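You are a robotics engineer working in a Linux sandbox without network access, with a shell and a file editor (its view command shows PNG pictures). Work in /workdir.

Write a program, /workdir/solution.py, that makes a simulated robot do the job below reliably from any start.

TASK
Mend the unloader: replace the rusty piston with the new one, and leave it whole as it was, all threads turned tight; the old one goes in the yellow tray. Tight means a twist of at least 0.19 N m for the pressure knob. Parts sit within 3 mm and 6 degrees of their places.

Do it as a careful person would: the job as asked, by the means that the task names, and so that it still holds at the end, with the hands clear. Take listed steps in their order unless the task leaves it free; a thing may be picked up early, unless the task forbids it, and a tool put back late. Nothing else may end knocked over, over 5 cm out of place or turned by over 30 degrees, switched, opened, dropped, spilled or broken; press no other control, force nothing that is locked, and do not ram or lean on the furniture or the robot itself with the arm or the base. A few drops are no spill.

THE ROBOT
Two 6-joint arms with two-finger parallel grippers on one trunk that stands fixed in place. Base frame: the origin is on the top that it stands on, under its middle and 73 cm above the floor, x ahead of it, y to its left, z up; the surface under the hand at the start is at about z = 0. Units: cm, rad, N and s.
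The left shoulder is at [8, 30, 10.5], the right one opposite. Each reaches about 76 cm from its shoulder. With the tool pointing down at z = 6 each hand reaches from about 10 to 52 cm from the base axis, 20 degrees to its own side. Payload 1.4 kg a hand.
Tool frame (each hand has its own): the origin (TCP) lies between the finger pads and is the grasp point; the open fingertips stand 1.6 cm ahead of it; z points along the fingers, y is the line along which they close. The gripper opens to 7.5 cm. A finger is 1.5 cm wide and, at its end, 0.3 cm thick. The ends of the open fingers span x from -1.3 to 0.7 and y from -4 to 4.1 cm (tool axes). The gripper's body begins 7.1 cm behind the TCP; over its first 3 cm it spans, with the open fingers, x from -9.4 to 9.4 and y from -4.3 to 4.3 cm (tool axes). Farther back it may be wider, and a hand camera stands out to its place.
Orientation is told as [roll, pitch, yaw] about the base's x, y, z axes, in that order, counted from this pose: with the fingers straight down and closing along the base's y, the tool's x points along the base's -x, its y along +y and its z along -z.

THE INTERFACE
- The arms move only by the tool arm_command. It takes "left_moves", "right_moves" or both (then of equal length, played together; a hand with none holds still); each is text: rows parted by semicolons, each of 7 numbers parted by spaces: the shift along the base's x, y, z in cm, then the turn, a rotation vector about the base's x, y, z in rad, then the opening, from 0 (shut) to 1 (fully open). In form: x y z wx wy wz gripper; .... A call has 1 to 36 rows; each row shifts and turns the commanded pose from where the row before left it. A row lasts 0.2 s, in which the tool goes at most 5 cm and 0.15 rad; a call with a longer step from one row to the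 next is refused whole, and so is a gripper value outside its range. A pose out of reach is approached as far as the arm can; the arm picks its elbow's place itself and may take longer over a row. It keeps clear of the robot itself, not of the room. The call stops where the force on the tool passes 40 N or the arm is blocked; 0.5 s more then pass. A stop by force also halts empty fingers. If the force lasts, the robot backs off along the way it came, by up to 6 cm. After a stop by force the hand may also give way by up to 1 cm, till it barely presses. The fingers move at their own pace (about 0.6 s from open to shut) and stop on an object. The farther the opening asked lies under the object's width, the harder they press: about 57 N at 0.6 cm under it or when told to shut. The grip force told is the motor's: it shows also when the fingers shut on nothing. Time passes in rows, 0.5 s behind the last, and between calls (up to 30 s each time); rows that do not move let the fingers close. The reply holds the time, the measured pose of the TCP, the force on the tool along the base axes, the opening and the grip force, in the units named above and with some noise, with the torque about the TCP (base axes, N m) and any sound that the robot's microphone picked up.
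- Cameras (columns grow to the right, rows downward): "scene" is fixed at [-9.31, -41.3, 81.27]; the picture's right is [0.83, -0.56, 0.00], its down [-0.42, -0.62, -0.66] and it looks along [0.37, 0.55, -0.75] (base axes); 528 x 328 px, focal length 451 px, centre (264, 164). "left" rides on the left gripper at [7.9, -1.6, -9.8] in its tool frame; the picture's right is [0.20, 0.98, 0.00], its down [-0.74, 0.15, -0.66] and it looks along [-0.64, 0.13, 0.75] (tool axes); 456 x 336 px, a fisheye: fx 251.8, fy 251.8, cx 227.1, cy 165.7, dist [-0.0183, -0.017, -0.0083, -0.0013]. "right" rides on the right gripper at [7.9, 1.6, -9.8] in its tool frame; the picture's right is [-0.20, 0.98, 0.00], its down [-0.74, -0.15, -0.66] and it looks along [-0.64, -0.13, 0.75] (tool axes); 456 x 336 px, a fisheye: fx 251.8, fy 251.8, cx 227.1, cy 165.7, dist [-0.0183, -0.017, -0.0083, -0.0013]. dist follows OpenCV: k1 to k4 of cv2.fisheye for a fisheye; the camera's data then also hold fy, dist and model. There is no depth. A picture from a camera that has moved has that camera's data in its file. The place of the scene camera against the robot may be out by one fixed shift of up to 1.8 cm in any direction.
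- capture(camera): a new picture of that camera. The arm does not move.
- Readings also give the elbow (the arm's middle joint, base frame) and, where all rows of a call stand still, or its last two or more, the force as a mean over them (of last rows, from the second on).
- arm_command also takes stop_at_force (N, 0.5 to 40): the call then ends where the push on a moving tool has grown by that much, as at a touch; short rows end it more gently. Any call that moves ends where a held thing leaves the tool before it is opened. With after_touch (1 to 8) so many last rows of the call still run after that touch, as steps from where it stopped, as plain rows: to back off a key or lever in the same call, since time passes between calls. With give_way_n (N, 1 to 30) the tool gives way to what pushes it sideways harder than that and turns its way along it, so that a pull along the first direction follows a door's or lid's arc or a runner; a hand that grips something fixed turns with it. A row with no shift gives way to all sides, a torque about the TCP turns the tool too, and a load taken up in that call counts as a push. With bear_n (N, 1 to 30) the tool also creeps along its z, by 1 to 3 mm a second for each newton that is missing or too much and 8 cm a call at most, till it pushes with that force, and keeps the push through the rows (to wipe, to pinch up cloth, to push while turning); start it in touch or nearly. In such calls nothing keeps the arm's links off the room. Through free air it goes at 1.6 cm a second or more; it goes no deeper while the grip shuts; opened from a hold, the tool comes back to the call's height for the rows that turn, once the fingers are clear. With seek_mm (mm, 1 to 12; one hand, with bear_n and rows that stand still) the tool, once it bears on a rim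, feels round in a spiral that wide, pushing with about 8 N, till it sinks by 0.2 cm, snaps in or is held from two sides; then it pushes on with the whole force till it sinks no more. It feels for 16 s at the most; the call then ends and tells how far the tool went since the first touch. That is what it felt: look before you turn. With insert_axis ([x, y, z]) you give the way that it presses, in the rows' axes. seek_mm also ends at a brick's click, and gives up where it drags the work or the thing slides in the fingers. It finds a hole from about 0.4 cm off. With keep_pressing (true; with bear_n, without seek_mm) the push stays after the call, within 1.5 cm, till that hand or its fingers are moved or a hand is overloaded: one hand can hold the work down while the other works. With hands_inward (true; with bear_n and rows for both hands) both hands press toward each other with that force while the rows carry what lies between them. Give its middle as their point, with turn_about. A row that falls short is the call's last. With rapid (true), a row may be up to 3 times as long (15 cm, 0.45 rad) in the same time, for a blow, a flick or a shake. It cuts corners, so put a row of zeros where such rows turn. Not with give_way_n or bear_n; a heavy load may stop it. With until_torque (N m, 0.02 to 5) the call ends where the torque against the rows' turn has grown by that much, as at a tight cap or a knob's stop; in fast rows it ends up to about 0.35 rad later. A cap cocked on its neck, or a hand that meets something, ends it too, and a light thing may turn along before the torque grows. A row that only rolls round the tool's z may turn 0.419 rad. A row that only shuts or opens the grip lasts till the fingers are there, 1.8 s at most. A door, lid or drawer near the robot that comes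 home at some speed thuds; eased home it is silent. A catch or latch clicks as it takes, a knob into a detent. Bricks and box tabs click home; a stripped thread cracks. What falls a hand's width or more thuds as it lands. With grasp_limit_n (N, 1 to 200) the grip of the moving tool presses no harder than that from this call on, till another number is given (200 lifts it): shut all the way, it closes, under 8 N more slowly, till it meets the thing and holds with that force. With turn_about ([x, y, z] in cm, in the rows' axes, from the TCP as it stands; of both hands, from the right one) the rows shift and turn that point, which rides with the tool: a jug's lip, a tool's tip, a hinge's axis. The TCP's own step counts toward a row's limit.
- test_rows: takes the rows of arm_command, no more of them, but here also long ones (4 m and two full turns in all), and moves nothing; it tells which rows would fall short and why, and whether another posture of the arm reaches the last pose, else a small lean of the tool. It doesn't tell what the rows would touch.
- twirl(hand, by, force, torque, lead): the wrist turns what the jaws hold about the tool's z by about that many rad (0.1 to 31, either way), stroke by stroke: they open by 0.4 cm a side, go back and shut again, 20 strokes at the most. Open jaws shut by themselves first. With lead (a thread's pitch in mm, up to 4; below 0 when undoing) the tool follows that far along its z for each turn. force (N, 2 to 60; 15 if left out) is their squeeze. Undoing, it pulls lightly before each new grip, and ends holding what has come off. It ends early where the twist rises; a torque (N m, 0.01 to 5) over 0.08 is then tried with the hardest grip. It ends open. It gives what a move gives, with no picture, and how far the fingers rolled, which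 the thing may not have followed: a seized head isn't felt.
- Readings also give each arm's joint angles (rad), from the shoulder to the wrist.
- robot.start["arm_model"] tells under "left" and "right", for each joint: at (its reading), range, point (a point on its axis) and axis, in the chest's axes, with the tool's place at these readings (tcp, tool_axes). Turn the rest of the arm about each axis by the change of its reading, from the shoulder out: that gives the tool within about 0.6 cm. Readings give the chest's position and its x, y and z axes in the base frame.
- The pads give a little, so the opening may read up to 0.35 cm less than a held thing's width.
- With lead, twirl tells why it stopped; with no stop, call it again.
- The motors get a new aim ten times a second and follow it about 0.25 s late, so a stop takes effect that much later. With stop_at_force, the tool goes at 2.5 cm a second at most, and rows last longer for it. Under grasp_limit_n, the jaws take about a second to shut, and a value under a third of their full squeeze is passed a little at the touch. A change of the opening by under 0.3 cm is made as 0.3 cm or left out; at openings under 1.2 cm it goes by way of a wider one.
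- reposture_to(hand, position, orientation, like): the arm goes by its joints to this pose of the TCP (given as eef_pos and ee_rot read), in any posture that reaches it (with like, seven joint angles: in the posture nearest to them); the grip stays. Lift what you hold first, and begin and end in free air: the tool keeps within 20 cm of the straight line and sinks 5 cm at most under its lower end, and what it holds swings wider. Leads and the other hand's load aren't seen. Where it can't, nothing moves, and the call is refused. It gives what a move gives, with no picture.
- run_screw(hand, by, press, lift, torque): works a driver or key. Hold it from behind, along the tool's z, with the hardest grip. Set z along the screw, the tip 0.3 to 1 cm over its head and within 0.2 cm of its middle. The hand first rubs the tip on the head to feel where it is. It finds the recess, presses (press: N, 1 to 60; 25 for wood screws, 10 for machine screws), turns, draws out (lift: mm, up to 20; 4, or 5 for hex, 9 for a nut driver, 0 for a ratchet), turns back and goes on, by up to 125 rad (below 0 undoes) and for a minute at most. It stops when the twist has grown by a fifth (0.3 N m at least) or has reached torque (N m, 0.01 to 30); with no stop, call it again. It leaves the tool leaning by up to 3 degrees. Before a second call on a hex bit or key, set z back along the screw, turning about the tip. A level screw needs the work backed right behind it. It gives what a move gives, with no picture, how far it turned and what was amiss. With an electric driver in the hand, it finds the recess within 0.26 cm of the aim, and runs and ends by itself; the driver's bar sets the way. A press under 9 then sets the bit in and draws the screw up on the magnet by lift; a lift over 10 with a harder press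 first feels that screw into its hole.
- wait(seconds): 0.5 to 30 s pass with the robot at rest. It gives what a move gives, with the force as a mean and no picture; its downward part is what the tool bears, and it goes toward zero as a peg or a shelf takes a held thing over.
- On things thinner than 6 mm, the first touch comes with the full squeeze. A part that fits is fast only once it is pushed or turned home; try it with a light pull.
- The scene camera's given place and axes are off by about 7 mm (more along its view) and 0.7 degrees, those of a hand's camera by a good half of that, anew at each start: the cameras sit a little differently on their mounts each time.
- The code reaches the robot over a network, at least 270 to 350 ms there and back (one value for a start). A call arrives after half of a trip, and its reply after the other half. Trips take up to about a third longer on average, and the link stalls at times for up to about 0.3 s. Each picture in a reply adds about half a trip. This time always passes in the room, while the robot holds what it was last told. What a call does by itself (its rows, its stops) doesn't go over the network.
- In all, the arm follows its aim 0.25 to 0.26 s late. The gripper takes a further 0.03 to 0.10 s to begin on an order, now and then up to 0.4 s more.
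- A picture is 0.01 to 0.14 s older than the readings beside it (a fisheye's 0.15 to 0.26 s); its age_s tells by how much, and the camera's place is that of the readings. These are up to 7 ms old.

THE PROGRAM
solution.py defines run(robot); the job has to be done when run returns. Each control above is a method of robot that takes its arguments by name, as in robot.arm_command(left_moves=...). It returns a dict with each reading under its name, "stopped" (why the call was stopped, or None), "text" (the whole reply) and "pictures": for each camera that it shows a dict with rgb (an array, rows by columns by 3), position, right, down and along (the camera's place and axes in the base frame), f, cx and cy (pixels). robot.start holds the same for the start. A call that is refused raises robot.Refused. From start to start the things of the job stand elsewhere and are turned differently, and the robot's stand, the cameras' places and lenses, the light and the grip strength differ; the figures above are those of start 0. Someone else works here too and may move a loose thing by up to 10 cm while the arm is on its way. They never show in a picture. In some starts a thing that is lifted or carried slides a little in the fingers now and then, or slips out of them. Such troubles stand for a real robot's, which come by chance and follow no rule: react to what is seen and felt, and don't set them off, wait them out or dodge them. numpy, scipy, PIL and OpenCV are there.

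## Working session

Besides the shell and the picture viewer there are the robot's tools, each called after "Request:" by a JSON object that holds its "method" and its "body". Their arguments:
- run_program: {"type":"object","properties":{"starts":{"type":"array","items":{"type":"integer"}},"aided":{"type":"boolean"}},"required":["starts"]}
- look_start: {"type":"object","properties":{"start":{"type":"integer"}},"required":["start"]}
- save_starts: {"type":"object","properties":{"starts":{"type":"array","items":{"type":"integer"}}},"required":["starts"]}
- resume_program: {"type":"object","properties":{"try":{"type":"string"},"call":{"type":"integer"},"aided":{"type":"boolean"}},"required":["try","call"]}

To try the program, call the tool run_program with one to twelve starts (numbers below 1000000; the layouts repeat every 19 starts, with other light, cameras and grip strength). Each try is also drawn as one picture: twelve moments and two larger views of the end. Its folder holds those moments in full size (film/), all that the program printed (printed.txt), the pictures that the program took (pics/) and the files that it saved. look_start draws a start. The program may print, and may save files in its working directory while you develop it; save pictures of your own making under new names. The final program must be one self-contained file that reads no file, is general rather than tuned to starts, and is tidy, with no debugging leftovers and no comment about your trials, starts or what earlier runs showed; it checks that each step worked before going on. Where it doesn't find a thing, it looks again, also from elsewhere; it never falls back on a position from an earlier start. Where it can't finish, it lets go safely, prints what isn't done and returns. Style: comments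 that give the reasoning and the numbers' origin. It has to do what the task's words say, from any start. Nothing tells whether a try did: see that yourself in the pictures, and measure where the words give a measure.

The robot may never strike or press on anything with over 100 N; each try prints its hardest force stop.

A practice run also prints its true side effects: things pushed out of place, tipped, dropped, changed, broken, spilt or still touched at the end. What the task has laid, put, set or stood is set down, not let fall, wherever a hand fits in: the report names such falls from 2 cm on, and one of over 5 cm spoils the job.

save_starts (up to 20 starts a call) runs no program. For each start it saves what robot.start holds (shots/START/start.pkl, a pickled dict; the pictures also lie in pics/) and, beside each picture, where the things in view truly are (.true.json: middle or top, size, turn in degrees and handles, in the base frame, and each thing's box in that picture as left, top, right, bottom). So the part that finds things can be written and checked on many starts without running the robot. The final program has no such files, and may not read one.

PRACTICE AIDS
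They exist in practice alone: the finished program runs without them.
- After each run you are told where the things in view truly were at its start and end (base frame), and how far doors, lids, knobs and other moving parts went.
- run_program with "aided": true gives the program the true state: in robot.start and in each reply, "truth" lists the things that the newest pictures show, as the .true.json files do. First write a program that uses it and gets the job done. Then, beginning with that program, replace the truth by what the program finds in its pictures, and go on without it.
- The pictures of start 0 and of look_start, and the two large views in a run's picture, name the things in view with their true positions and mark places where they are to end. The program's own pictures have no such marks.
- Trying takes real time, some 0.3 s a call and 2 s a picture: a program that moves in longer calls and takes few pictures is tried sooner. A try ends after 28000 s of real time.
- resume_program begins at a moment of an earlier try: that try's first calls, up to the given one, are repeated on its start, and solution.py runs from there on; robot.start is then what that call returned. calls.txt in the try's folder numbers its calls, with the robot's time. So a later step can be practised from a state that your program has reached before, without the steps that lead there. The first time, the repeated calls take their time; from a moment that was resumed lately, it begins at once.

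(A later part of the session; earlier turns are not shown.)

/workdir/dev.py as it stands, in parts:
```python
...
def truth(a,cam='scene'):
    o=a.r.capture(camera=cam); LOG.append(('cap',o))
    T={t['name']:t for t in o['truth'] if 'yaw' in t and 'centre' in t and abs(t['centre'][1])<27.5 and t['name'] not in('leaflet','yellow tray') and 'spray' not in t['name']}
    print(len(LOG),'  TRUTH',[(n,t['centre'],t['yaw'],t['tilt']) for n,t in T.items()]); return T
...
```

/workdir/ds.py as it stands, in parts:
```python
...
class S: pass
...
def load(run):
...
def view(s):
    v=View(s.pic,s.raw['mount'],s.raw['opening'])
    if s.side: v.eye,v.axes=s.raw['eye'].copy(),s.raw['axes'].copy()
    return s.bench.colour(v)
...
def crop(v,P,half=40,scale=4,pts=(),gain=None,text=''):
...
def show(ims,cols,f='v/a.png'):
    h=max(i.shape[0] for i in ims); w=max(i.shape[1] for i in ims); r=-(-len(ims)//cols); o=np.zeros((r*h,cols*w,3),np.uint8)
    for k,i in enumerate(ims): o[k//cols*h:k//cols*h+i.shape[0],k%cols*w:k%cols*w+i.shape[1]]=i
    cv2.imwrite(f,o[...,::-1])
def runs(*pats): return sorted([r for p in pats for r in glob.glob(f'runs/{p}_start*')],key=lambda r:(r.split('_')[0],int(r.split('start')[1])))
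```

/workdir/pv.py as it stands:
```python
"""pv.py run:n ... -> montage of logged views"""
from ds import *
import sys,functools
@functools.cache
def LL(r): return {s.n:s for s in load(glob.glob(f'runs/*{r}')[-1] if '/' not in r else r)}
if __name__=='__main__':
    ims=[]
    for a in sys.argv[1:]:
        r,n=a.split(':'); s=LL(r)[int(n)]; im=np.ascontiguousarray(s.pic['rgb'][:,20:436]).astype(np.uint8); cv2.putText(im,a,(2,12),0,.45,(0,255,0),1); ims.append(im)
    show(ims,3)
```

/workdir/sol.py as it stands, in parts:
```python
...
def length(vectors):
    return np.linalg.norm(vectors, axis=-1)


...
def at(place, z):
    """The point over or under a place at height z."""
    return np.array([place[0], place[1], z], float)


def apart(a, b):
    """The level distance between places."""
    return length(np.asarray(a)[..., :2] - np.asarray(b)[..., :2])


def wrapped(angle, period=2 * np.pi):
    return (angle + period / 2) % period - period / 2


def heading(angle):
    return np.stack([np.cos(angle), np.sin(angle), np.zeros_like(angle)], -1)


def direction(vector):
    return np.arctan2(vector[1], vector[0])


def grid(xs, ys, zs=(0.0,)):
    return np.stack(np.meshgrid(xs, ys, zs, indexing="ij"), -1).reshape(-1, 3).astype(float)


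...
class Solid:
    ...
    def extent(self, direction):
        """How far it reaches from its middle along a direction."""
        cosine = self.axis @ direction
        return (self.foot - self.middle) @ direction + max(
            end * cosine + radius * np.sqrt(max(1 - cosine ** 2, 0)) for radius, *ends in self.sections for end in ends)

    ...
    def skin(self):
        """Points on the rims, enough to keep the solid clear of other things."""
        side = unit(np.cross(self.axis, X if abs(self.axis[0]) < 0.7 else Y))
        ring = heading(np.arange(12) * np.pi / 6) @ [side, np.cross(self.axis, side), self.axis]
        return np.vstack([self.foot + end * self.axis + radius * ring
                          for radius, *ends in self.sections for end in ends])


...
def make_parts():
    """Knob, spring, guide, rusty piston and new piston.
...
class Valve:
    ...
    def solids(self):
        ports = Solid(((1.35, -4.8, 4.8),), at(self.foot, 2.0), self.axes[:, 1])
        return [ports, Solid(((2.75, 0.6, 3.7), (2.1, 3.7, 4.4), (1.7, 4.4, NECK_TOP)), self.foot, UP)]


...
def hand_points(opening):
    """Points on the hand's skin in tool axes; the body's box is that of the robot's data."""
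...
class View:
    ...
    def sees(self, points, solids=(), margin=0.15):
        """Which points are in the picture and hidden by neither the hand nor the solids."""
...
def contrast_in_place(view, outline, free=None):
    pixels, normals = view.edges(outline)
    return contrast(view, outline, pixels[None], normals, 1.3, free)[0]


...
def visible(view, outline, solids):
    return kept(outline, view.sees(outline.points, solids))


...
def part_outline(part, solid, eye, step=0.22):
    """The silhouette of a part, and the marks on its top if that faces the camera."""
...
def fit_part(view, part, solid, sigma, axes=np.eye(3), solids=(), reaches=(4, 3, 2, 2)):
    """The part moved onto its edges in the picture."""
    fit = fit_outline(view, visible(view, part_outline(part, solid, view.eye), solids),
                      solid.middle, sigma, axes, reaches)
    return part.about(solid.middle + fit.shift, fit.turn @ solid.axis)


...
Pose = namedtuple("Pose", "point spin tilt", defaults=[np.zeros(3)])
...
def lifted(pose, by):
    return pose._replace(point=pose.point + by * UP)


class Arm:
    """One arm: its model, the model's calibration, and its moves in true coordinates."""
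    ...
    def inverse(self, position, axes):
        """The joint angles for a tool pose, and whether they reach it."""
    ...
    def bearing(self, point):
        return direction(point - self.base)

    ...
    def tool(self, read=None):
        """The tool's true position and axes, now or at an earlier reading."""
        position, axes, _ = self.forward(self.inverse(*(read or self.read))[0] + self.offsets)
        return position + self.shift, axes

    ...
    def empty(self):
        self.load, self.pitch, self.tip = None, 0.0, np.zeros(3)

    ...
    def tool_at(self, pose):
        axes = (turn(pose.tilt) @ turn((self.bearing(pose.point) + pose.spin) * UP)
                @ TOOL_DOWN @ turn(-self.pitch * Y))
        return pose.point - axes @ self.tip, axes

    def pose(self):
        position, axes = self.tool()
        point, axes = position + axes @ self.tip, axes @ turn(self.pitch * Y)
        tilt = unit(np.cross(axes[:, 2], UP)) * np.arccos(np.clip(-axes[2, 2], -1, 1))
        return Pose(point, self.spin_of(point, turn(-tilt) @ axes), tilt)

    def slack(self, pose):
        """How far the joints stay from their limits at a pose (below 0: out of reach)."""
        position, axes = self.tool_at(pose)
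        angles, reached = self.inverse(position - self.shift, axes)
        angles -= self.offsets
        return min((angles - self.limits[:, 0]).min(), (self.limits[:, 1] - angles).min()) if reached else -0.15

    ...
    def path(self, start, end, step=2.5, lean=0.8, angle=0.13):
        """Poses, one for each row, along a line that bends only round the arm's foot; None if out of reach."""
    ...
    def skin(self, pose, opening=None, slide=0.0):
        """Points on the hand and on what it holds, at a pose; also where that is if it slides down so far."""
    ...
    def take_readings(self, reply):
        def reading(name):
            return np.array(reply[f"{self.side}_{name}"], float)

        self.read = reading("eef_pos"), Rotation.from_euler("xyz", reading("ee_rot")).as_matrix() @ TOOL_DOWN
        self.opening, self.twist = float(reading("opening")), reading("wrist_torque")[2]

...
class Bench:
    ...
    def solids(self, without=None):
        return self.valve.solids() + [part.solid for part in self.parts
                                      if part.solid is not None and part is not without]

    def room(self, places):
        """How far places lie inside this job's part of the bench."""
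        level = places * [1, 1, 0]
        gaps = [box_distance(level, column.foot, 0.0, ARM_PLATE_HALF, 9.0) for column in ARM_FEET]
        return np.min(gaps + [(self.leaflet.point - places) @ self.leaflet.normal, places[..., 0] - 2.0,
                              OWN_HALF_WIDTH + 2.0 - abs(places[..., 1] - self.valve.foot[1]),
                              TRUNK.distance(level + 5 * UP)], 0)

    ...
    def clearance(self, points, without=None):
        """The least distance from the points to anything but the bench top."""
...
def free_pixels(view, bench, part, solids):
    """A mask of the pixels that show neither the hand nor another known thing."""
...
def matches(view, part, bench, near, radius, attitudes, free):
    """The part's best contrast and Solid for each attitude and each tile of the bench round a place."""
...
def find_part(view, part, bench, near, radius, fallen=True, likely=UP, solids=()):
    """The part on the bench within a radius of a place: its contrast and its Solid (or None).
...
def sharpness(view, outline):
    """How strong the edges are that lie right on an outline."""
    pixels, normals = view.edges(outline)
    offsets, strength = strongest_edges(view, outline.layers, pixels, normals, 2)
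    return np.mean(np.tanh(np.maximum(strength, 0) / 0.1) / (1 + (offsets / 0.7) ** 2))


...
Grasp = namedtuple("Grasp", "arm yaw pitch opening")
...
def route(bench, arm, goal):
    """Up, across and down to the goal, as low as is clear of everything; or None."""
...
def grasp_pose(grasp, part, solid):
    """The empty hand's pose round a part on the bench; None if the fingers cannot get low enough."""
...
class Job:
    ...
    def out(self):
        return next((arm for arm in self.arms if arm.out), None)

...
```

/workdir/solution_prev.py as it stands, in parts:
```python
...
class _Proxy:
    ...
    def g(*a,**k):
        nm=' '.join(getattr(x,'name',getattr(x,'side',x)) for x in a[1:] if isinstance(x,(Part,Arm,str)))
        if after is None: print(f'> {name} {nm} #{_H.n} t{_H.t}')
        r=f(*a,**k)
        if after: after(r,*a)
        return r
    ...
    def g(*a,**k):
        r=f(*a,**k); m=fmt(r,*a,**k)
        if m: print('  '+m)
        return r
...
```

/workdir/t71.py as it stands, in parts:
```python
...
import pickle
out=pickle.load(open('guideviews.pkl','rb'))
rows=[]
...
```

View /workdir/v/a.png

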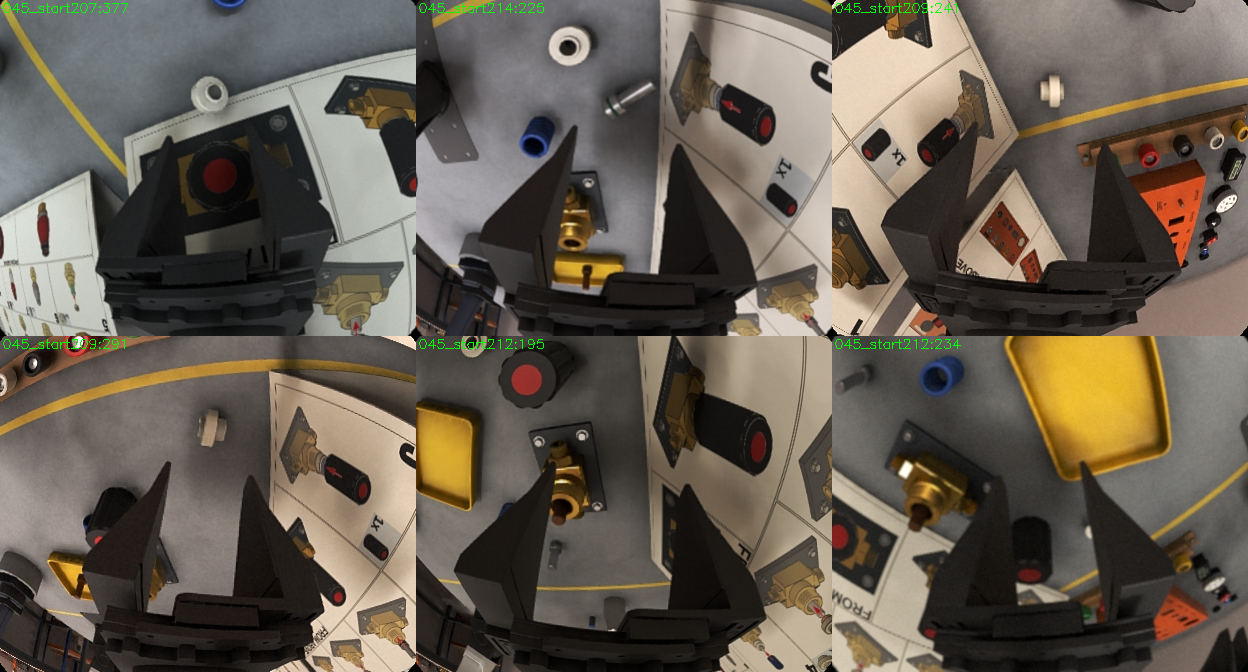

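```bash
cd /workdir && cat > st.py <<'E'
"""state(run,n): the program's state at a logged view"""
from pv import *
import pickle,re
class R_: pass
def state(run,n):
    s=LL(run)[n]; D=pickle.load(open(s.run+'/log.pkl','rb')); r=R_(); r.start=D['log'][0][2]
    arms=[Arm(r,'left'),Arm(r,'right')]; arms[0].other,arms[1].other=arms[1],arms[0]
    last=[o for nm,kw,o in D['log'][:n+1] if nm=='arm_command'][-1]
    for a in arms:
        l=[l for l in open(s.run+'/out.txt') if l.startswith('  CAL '+a.side)][-1]
        dq,sh,mo=(np.array(x.split(),float) for x in re.findall(r'\[([^\]]*)\]',l)); a.offsets=np.radians(dq); a.shift=sh
        a.take_readings(last); a.aim=a.read; a.grip=a.opening; a.mount=(a.told_mount[0]+mo,a.told_mount[1])
        vs=[v for v in D['views'] if v['side']==a.side and v['n']<=n and v['n']>55]
        if vs:
            o=[o for nm,kw,o in D['log'][:vs[-1]['n']+1] if nm=='arm_command'][-1]; b=copy(a); b.take_readings(o)
            if abs(dq[0])>0 and length(b.tool()[0]-vs[-1]['tool'][0])>.3: a.offsets[0]=0
            b.offsets=a.offsets; a.shift=a.shift+vs[-1]['tool'][0]-b.tool()[0]
    return s,arms
Arm.permits=lambda s,p: True
E
cat > t72.py <<'E'
from st import *
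s,arms=state('045_start209',350); a=arms[1]; print(a.pose(), a.slack(a.pose()), a.inverse(*a.read)[0], a.limits.T)
goal=Pose(at(a.base + [15.0, 3.0 * np.sign(a.base[1]), 0.0], 16.0), 0.0)
here=a.pose(); print(route(s.bench,a,goal) is not None)
for h in (12,14,16,18):
    up,over=(lifted(p,max(h-p.point[2],0)) for p in(here,goal)); pr=a.path(up,over,step=1.0)
    print(h,pr and (min(s.bench.clearance(a.skin(p)) for p in pr),min(a.skin(p)[:,2].min() for p in pr)))
E
python t72.py; grep -A12 "#35[0-3] " runs/045_start209/out.txt | cut -c1-200 | head -24
```

```text
Pose(point=array([ 5.84, 14.13, 12.16]), spin=np.float64(1.296942341928025), tilt=array([ 0.11, -0.  ,  0.  ])) 0.09781339673358191 [ 1.67  0.67  0.93  1.44  1.55 -1.23] [[-2.58 -1.54  0.62 -1.54  0.03 -2.06]
 [ 3.02  2.06  3.05  1.54  3.11  2.06]]
False
12 (np.float64(-2.2433386328045963), np.float64(10.23555812251163))
14 (np.float64(-2.2433386328045963), np.float64(12.004468700317748))
16 (np.float64(-2.2433386328045963), np.float64(13.685265348858715))
18 (np.float64(-2.2433386328045963), np.float64(15.578783059535702))
  FOUND guide #350 r28.0 0.50 None
  PART guide #350 [-0.13 -0.27  0.29] tilt 90 believed 90 same at [41.5  21.86  1.21]
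  GRASP guide left spin -1.65 pitch 0.0 op 4.6
> take_from_bench guide #351 t1141.8
> rest right #351 t1141.8
Planning anew: the right hand has no clear way to [ 21. -33.  16.].
  GRASP guide left spin -1.65 pitch 0.0 op 4.6
> take_from_bench guide #352 t1141.8
> rest right #352 t1141.8
Planning anew: the right hand has no clear way to [ 21. -33.  16.].
  GRASP guide left spin -1.65 pitch 0.0 op 4.6
> take_from_bench guide #353 t1141.8
> rest right #353 t1141.8
Planning anew: the right hand has no clear way to [ 21. -33.  16.].
  GRASP guide left spin -1.65 pitch 0.0 op 4.6
> take_from_bench guide #354 t1141.8
> rest right #354 t1141.8
Planning anew: the right hand has no clear way to [ 21. -33.  16.].
  GRASP guide left spin -1.65 pitch 0.0 op 4.6
> take_from_bench guide #355 t1141.8
> rest right #355 t1141.8
Planning anew: the right hand has no clear way to [ 21. -33.  16.].
  GRASP guide left spin -1.65 pitch 0.0 op 4.6
> take_from_bench guide #356 t1141.8
```

```bash
cd /workdir && cat > t73.py <<'E'
from st import *
import collections
def why(bench,arm,part,solid,yaw,pitch,spare):
    bare=copy(arm); bare.empty()
    hw=max(solid.extent(heading(yaw+side)) for side in (np.pi/2,-np.pi/2)); g=Grasp(arm,yaw,pitch,2*(hw+spare))
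    pose=grasp_pose(g,part,solid)
    if pose is None: return 'low'
    if g.opening>7.5: return 'wide'
    sl=bare.slack(pose)
    if sl<=.03: return f'slack{np.argmin(np.minimum(bare.inverse(*bare.tool_at(pose))[0]-bare.limits[:,0],bare.limits[:,1]-bare.inverse(*bare.tool_at(pose))[0]))}'
    position,axes=bare.tool_at(pose); P=hand_points(g.opening); pts=position+P@axes.T
    c=[bench.clearance(p[None],without=part) for p in pts]; k=np.argmin(c)
    return f'gap{c[k]:.1f}@{P[k].round(0)}'.replace(' ','').replace('.,',',')
for run,n,name,true in (('045_start207',377,'guide',None),('045_start214',225,'new piston',None)):
    s,arms=state(run,n); part=s.parts[name]; v=view(s)
    sc,so=find_part(v,part,s.bench,at(part.solid.middle,0),3.5,likely=part.solid.axis); print(run,so.middle,so.axis,s.bench.leaflet,s.truth[name][0])
    arm=min(arms,key=lambda a:apart(a.base,so.middle)); print(arm.side,apart(arm.base,so.middle),np.degrees(arm.bearing(so.middle)))
    for skew in np.arange(-8,8)*np.pi/8:
        yaw=direction(so.axis)+skew
        print(f'{skew:5.2f} spin {wrapped(yaw-arm.bearing(so.middle)):5.2f}',[why(s.bench,arm,part,so,yaw,p,.33) for p in (-.57,-.3,0,.3,.5,.7)])
E
python t73.py
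```

```text
045_start207 [ 45.87 -15.21   1.21] [-0.38  0.71  0.6 ] Edge(point=array([47.93, -3.17,  0.  ]), normal=array([ 1.  , -0.06,  0.  ])) [ 45.93 -15.17   1.3 ]
right 42.53096048492382 20.325567771136487
-3.14 spin -1.43 ['gap-6.7@[-9.4.-7.]', 'gap-5.3@[-9.4.-5.]', 'gap-3.6@[-9.4.-5.]', 'gap-1.7@[-9.4.-5.]', 'gap-0.4@[-9.4.-5.]', 'gap-0.4@[-0.2.2.]']
-2.75 spin -1.04 ['slack2', 'gap-7.1@[-9.4.-5.]', 'gap-5.1@[-9.4.-5.]', 'gap-2.7@[-9.4.-5.]', 'gap-1.0@[-9.4.-5.]', 'gap-0.2@[-0.2.2.]']
-2.36 spin -0.65 ['slack2', 'slack2', 'gap-5.3@[-9.4.-5.]', 'gap-2.6@[-9.4.-5.]', 'gap-0.6@[-9.4.-5.]', 'gap0.3@[6.2.-7.]']
-1.96 spin -0.25 ['slack2', 'slack2', 'gap-5.2@[-9.-4.-5.]', 'gap-2.5@[-9.-4.-5.]', 'gap-0.5@[-9.-4.-5.]', 'gap0.4@[-0.-2.2.]']
-1.57 spin  0.14 ['slack2', 'slack2', 'gap-5.3@[-9.-4.-5.]', 'gap-2.8@[-9.-4.-5.]', 'gap-1.0@[-9.-4.-5.]', 'gap-0.1@[-0.-2.2.]']
-1.18 spin  0.53 ['slack2', 'slack2', 'gap-4.1@[-9.-4.-5.]', 'gap-2.1@[-9.-4.-5.]', 'gap-0.7@[-9.-4.-5.]', 'gap-0.5@[-0.-2.2.]']
-0.79 spin  0.92 ['slack2', 'slack3', 'gap-1.7@[-9.-4.-5.]', 'gap-0.6@[-0.-2.2.]', 'gap-0.6@[-0.-2.2.]', 'gap-1.2@[9.-4.-11.]']
-0.39 spin  1.32 ['slack3', 'gap-0.6@[1.-2.2.]', 'gap-0.7@[1.-2.2.]', 'gap-2.0@[9.-4.-7.]', 'gap-3.0@[9.-4.-7.]', 'gap-3.9@[9.-4.-7.]']
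 0.00 spin  1.71 ['gap-0.5@[-6.4.-5.]', 'gap-0.8@[9.-4.-7.]', 'gap-3.0@[9.-4.-7.]', 'gap-5.1@[9.-4.-7.]', 'gap-6.3@[9.-4.-7.]', 'gap-7.4@[9.-4.-11.]']
 0.39 spin  2.10 ['gap-0.3@[1.-2.2.]', 'gap-1.5@[9.-4.-7.]', 'gap-4.4@[9.-4.-7.]', 'slack5', 'slack5', 'slack5']
 0.79 spin  2.50 ['slack5', 'slack5', 'slack5', 'slack5', 'slack5', 'slack3']
 1.18 spin  2.89 ['slack5', 'slack5', 'slack5', 'slack5', 'slack5', 'slack3']
 1.57 spin -3.00 ['slack5', 'slack5', 'slack5', 'slack5', 'slack5', 'slack5']
 1.96 spin -2.61 ['slack5', 'slack5', 'slack5', 'slack5', 'slack5', 'slack3']
 2.36 spin -2.22 ['slack5', 'slack5', 'slack5', 'slack5', 'slack5', 'slack3']
 2.75 spin -1.82 ['gap-3.6@[-9.4.-5.]', 'gap-2.4@[-9.4.-5.]', 'gap-1.1@[-9.4.-5.]', 'gap-0.6@[-0.2.2.]', 'gap-0.6@[1.2.2.]', 'slack5']
045_start214 [26.78 27.56  0.36] [ 0.87  0.49 -0.09] Edge(point=array([29.69, 13.21,  0.  ]), normal=array([ 1.  , -0.03,  0.  ])) [26.99 27.31  0.8 ]
left 20.93594992594165 -6.72741507455878
-3.14 spin -2.51 ['gap-0.7@[-7.-1.-6.]', 'slack5', 'slack5', 'slack5', 'slack5', 'slack5']
-2.75 spin -2.12 ['gap-0.4@[-6.-4.-5.]', 'gap-0.1@[9.4.-7.]', 'gap-2.4@[9.4.-7.]', 'slack5', 'slack5', 'slack5']
-2.36 spin -1.73 ['gap-0.5@[-9.-3.-7.]', 'gap0.3@[1.3.2.]', 'gap0.2@[9.4.-7.]', 'gap-1.3@[9.4.-7.]', 'gap-2.5@[9.-4.-9.]', 'slack5']
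-1.96 spin -1.34 ['gap-2.5@[-9.5.-5.]', 'gap-1.4@[-9.5.-5.]', 'gap-0.1@[-9.5.-5.]', 'gap-0.4@[9.4.-7.]', 'gap-2.0@[9.4.-9.]', 'gap-3.8@[9.4.-11.]']
-1.57 spin -0.94 ['gap-5.5@[-9.5.-6.]', 'gap-4.3@[-9.5.-5.]', 'gap-2.6@[-9.5.-5.]', 'gap-0.7@[-9.5.-5.]', 'gap-1.7@[9.4.-9.]', 'gap-3.2@[9.4.-11.]']
-1.18 spin -0.55 ['gap-8.5@[-9.4.-21.]', 'gap-6.3@[-9.5.-5.]', 'gap-4.3@[-9.5.-5.]', 'gap-1.9@[-9.5.-5.]', 'gap-0.2@[-9.5.-5.]', 'gap-0.6@[9.4.-11.]']
-0.79 spin -0.16 ['gap-10.4@[-9.4.-21.]', 'gap-6.6@[-9.4.-5.]', 'gap-4.5@[-9.4.-5.]', 'gap-1.8@[-9.4.-5.]', 'gap0.2@[-9.4.-5.]', 'gap0.4@[6.-4.-7.]']
-0.39 spin  0.23 ['gap-10.5@[-9.-4.-21.]', 'gap-6.6@[-9.-4.-5.]', 'gap-4.4@[-9.-4.-5.]', 'gap-1.7@[-9.-4.-5.]', 'gap0.3@[-9.-4.-5.]', 'gap-0.4@[7.-2.-7.]']
 0.00 spin  0.63 ['gap-9.6@[-9.-4.-21.]', 'gap-6.4@[-9.-4.-7.]', 'gap-4.3@[-9.-3.-5.]', 'gap-1.7@[-9.-3.-5.]', 'gap0.1@[-9.-3.-5.]', 'gap-0.4@[7.2.-7.]']
 0.39 spin  1.02 ['gap-6.2@[-9.-4.-7.]', 'gap-4.9@[-9.-4.-5.]', 'gap-3.2@[-9.-4.-5.]', 'gap-1.1@[-9.-4.-5.]', 'gap0.2@[9.-1.-7.]', 'gap-0.5@[9.-2.-9.]']
 0.79 spin  1.41 ['gap-3.4@[-9.-4.-5.]', 'gap-2.3@[-9.-4.-5.]', 'gap-0.9@[-9.-4.-5.]', 'gap0.3@[-0.-3.2.]', 'gap-0.1@[9.4.-7.]', 'gap-0.6@[9.4.-9.]']
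 1.18 spin  1.80 ['gap-2.2@[-9.-4.-9.]', 'gap-0.4@[-9.-4.-7.]', 'gap0.3@[1.-3.2.]', 'gap-0.2@[9.-4.-7.]', 'slack5', 'slack5']
 1.57 spin  2.20 ['gap-2.1@[-9.-4.-11.]', 'gap-0.4@[-9.-4.-9.]', 'slack5', 'slack5', 'slack5', 'slack5']
 1.96 spin  2.59 ['slack5', 'slack5', 'slack5', 'slack5', 'slack5', 'slack5']
 2.36 spin  2.98 ['slack5', 'slack5', 'slack5', 'slack5', 'slack5', 'slack5']
 2.75 spin -2.91 ['slack5', 'slack5', 'slack5', 'slack5', 'slack5', 'slack5']
```

```bash
cd /workdir
cat > t74.py <<'E'
# views in which a part lies on the bench (truth), by attitude
from ds import *
import collections,pickle
out=[]
for r in runs('021','023','024','029','030','031','032','033','034','035','036','037','040','041','042','045'):
    try: L=load(r)
    except Exception as e: print(r,e); continue
    if '045_start210' in r: L=L[:170]
    if '045_start212' in r: L=L[:90]
    known={}
    for s in L:
        known.update(s.truth)
        if not s.side or s.step.startswith('survey'): continue
        s.known=dict(known)
        for k,(c,t,_) in s.truth.items():
            if t>20 and c[2]<3.5 and s.parts[k].place=='bench': out.append((k,s))
        if s.step.startswith('recover'): out.append(('sweep',s))
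print(collections.Counter((k,k!='sweep' and round(s.truth[k][1]/20)*20) for k,s in out))
print(collections.Counter((k,s.run[5:]) for k,s in out if k!='sweep'))
for k,s in out: s.pic={a:(np.uint8(b) if a=='rgb' else b) for a,b in s.pic.items()}
pickle.dump(out,open('fallen.pkl','wb'))
E
time python t74.py
```

```text
runs/033_start0 [Errno 2] No such file or directory: 'runs/033_start0/log.pkl'
runs/034_start0 [Errno 2] No such file or directory: 'runs/034_start0/log.pkl'
runs/040_start103 [Errno 2] No such file or directory: 'runs/040_start103/log.pkl'
Counter({('sweep', False): 449, ('knob', 80): 380, ('new piston', 100): 259, ('rusty piston', 100): 130, ('knob', 180): 119, ('spring', 80): 107, ('guide', 80): 107, ('guide', 40): 97, ('guide', 180): 70, ('rusty piston', 60): 41, ('spring', 180): 40})
Counter({('knob', '045_start210'): 154, ('knob', '045_start211'): 77, ('guide', '045_start210'): 73, ('knob', '030_start28'): 64, ('spring', '045_start209'): 61, ('rusty piston', '037_start77'): 58, ('knob', '035_start33'): 57, ('rusty piston', '031_start28'): 52, ('guide', '045_start211'): 44, ('rusty piston', '030_start25'): 41, ('knob', '024_start20'): 40, ('knob', '045_start214'): 40, ('guide', '032_start25'): 37, ('guide', '045_start209'): 34, ('new piston', '031_start21'): 31, ('knob', '032_start33'): 30, ('spring', '030_start22'): 26, ('guide', '032_start29'): 26, ('new piston', '031_start25'): 24, ('new piston', '032_start25'): 24, ('rusty piston', '029_start22'): 20, ('new piston', '045_start214'): 20, ('spring', '045_start214'): 20, ('guide', '031_start29'): 19, ('new piston', '036_start67'): 18, ('knob', '045_start213'): 17, ('new piston', '032_start21'): 16, ('spring', '045_start211'): 16, ('new piston', '030_start23'): 15, ('guide', '030_start29'): 15, ('new piston',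 '030_start21'): 14, ('knob', '023_start4'): 11, ('spring', '031_start25'): 10, ('new piston', '035_start21'): 9, ('new piston', '041_start141'): 9, ('guide', '030_start28'): 8, ('new piston', '037_start74'): 8, ('guide', '037_start76'): 8, ('guide', '045_start207'): 8, ('new piston', '045_start208'): 8, ('new piston', '045_start211'): 8, ('new piston', '035_start25'): 7, ('spring', '037_start72'): 7, ('new piston', '045_start207'): 7, ('new piston', '030_start29'): 6, ('spring', '031_start22'): 6, ('new piston', '037_start75'): 6, ('new piston', '041_start150'): 6, ('knob', '030_start26'): 5, ('new piston', '030_start27'): 5, ('new piston', '031_start23'): 4, ('new piston', '037_start79'): 3, ('new piston', '031_start26'): 2, ('new piston', '032_start29'): 2, ('new piston', '035_start29'): 2, ('knob', '035_start31'): 2, ('new piston', '037_start71'): 2, ('knob', '037_start75'): 2, ('guide', '037_start80'): 2, ('new piston', '045_start213'): 2, ('new piston', '029_start21'): 1, ('spring', '029_start22'): 1})
real	0m19.834s
user	0m9.055s
sys	0m3.719s
```

```bash
cd /workdir && cat > t75.py <<'E'
from ds import *
import pickle
out=pickle.load(open('fallen.pkl','rb')); ims=[]
for lo,hi in ((170,190),(80,100),(40,70)):
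    c=[]
    for k,s in out:
        if k=='guide' and lo<s.truth[k][1]<hi:
            v=view(s); p=s.truth[k][0]
            if v.sees(p[None]+grid([-1.5,1.5],[-1.5,1.5]),s.bench.solids(s.parts[k])).all(): c.append((length(v.eye-p),s,v,p))
    c.sort(key=lambda x:x[0]); c=[x for x in c if x[0]<29]; print(lo,len(c),{x[1].run[5:] for x in c})
    for d,s,v,p in [c[i] for i in np.linspace(0,len(c)-1,16).astype(int)]:
        h=int(252*2.4/d); im=crop(v,p,h,3,gain=110/np.median(v.rgb)); im=cv2.resize(im,(156,156)); cv2.putText(im,f'{s.run[5:8]}_{s.run.split("start")[1]}:{s.n} {d:.0f}',(2,12),0,.4,(255,255,0),1); ims.append(im)
show(ims,8)
E
python t75.py
```

```text
170 45 {'045_start211', '032_start29'}
80 22 {'045_start209', '045_start210'}
40 38 {'030_start29', '037_start76', '037_start80', '030_start28', '031_start29', '032_start25', '045_start207'}
```

View /workdir/v/a.png

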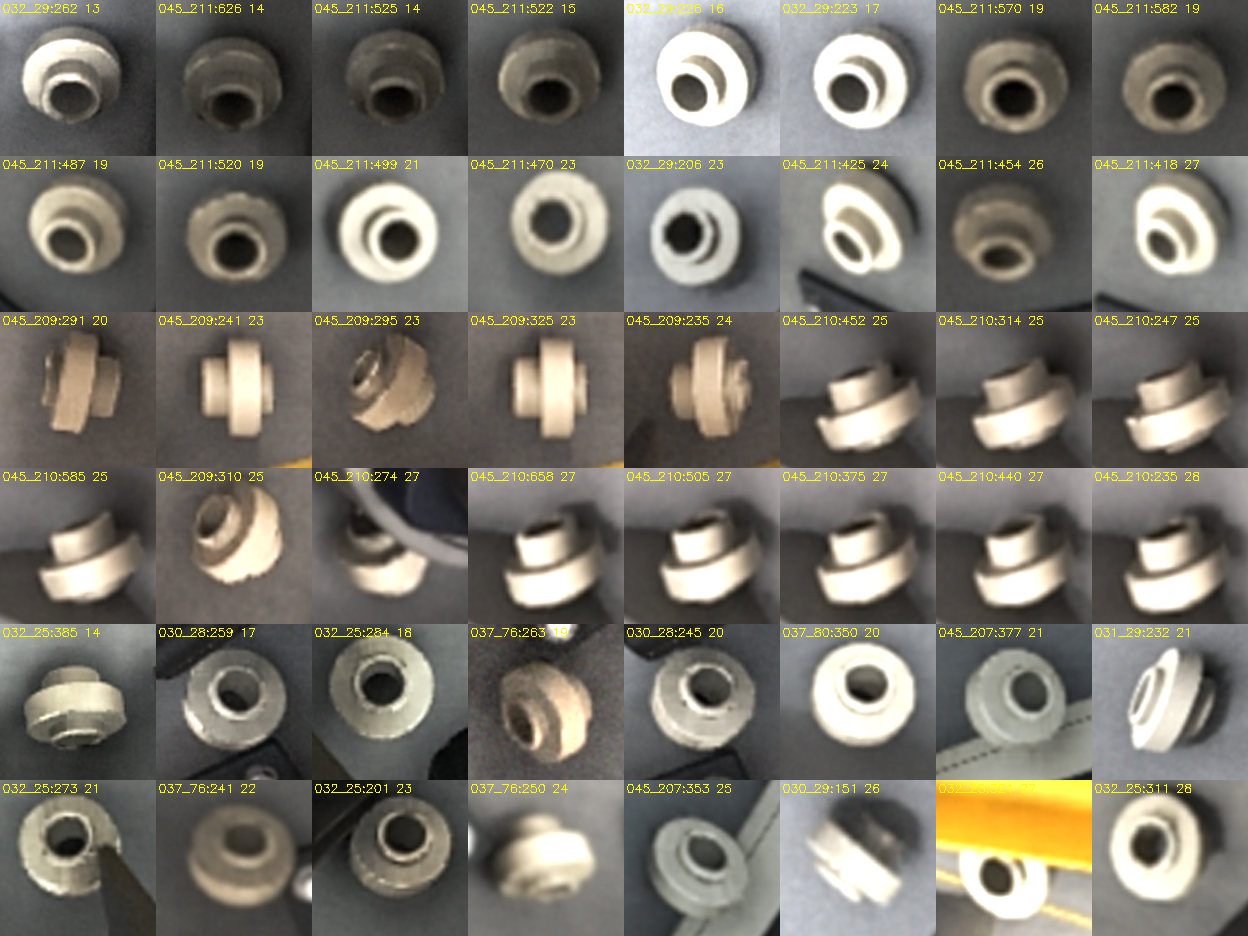

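```bash
cd /workdir && cat > t76.py <<'E'
# guide: score by attitude hypothesis, for true attitudes
from ds import *
import pickle,sys,sol
def data():
    out=pickle.load(open('fallen.pkl','rb')); G=[s for k,s in out if k=='guide']
    G+=[s for s in pickle.load(open('guideviews.pkl','rb')) if s.parts['guide'].place=='bench' and s.truth['guide'][1]<3][::5]
    R=[]
    for s in G:
        v=view(s); p=s.truth['guide'][0]
        if length(v.eye-p)<28 and v.sees(p[None]+grid([-1.5,1.5],[-1.5,1.5]),s.bench.solids(s.parts['guide'])).all() and s.bench.room(p[None])[0]>0: R.append((s,v,p,s.truth['guide'][1]))
    return R
def hyp(v,g,s,p,free):
    r=[]
    for tilt in (0,*g.tilts):
        yaws=np.arange(28)*np.pi/14 if tilt%np.pi else [0.]
        found=sorted(matches(v,g,s.bench,at(p,0),1.0,[(tilt,y) for y in yaws],free),key=lambda m:-m[0]); best=(0,0,None)
        for _,so in found[:3]:
            so=fit_part(v,g,so,[0.3,0.3,0.15,1e-3,1e-3,.15 if tilt%np.pi else 1e-3],reaches=(3,2,2)); o=sol.part_outline(g,so,v.eye)
            c=(contrast_in_place(v,o,free),sharpness(v,visible(v,o,())),so)
            if c[0]>best[0]: best=c
        r.append(best)
    return r
def report(D,g):
    rows=[]
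    for s,v,p,t in D:
        if not hasattr(s,'free'): s.free=free_pixels(v,s.bench,s.parts['guide'],())
        r=hyp(v,g,s,p,s.free); k=np.argmin([abs(t-x) for x in (0,53,90,180)]); rows.append((k,length(v.eye-p),[x[0] for x in r],[x[1] for x in r]))
    for k in range(4):
        C=np.array([r[2] for r in rows if r[0]==k]); S=np.array([r[3] for r in rows if r[0]==k])
        o=np.delete(np.arange(4),k)
        print(k,len(C),'true contrast',np.percentile(C[:,k],[0,10,50]),'| wrong/right contrast',np.percentile(C[:,o].max(1)/(C[:,k]+1e-6),[50,90,100]),'sharp',np.percentile(S[:,o].max(1)/(S[:,k]+1e-6),[50,90,100]),'prod',np.percentile((S*C)[:,o].max(1)/((S*C)[:,k]+1e-6),[50,90,100]),'sharp true',np.percentile(S[:,k],[0,10,50]))
    return rows
if __name__=='__main__':
    D=data(); g=make_parts()[2]; report(D,g)
    ims=[]
    for s,v,p,t in D:
        if (s.run[5:],s.n) in(('045_start209',241),('045_start209',291),('045_start209',325),('032_start29',262),('045_start211',522),('032_start25',385)):
            r=hyp(v,g,s,p,s.free); k=np.argmin([abs(t-x) for x in (0,53,90,180)]); so=r[k][2]
            h=int(252*2.1/length(v.eye-p)); ims.append(crop(v,p,h,400//(2*h),pts=[part_outline(g,so,v.eye,.08).points],gain=110/np.median(v.rgb)))
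    show(ims,3)
E
time python t76.py
```

```text
0 52 true contrast [0.62 0.92 0.98] | wrong/right contrast [0.95 1.   1.04] sharp [0.74 0.85 0.92] prod [0.64 0.8  0.94] sharp true [0.49 0.72 0.8 ]
1 36 true contrast [0.57 0.62 0.85] | wrong/right contrast [0.89 1.05 1.17] sharp [0.82 0.98 1.74] prod [0.73 0.91 2.05] sharp true [0.27 0.45 0.66]
2 7 true contrast [0.43 0.46 0.6 ] | wrong/right contrast [0.89 1.02 1.03] sharp [0.97 1.25 1.27] prod [0.86 1.29 1.31] sharp true [0.31 0.32 0.42]
3 45 true contrast [0.57 0.69 0.87] | wrong/right contrast [0.94 1.02 1.05] sharp [0.93 1.09 1.2 ] prod [0.9  1.06 1.13] sharp true [0.41 0.47 0.59]
real	1m13.797s
user	1m10.050s
sys	0m1.949s
```

View /workdir/v/a.png

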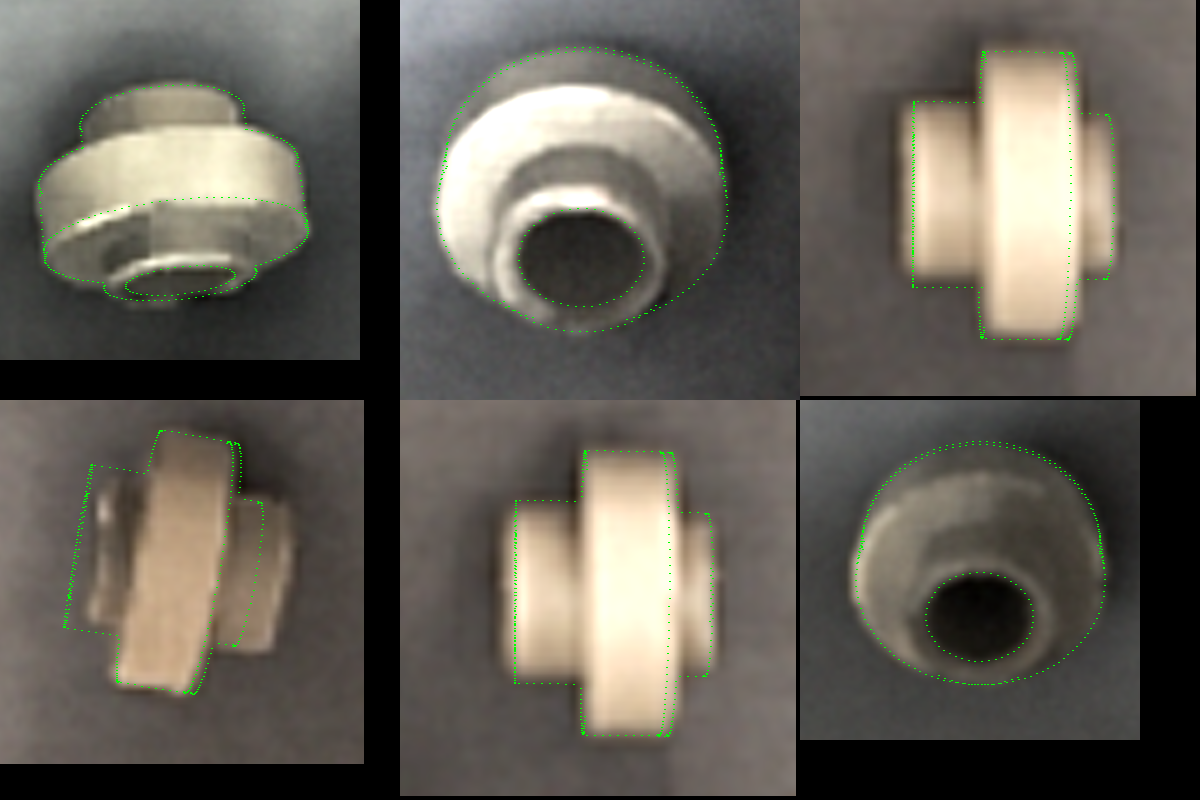

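```bash
cd /workdir && ls && cmp solution.py final_043.py && wc -l src/* solution.py
```

```text
__pycache__
aft.py
anom.py
build.py
cam.py
dev.py
ds.py
e1.py
ed.py
fallen.pkl
final_038.py
final_043.py
fing.pkl
fingM.pkl
fit.py
fits.pkl
fits2.pkl
guideviews.pkl
harness.py
kin.py
marg.py
mont.py
o1.txt
o2.txt
old_60_job.txt
pics
pv.py
runs
shots
sol.py
solution.py
solution_prev.py
src
st.py
start0
t1.py
t10.py
t11.py
t12.py
t2.py
t20.py
t21.py
t22.py
t23.py
t24.py
t25.py
t26.py
t27.py
t28.py
t29.py
t3.py
t30.py
t31.py
t32.py
t33.py
t34.py
t35.py
t4.py
t40.py
t41.py
t42.py
t43.py
t44.py
t45.py
t46.py
t47.py
t48.py
t49.py
t5.py
t50.py
t51.py
t52.py
t53.py
t54.py
t55.py
t56.py
t57.py
t58.py
t6.py
t60.py
t61.py
t62.py
t63.py
t64.py
t65.py
t66.py
t7.py
t70.py
t71.npy
t71.py
t72.py
t73.py
t74.py
t75.py
t76.py
t8.py
t9.py
v
   328 src/10_basics.py
   220 src/20_view.py
   154 src/30_find.py
   309 src/40_arm.py
   260 src/50_bench.py
   173 src/55_plan.py
   609 src/60_job.py
  2053 solution.py
  4106 total
```

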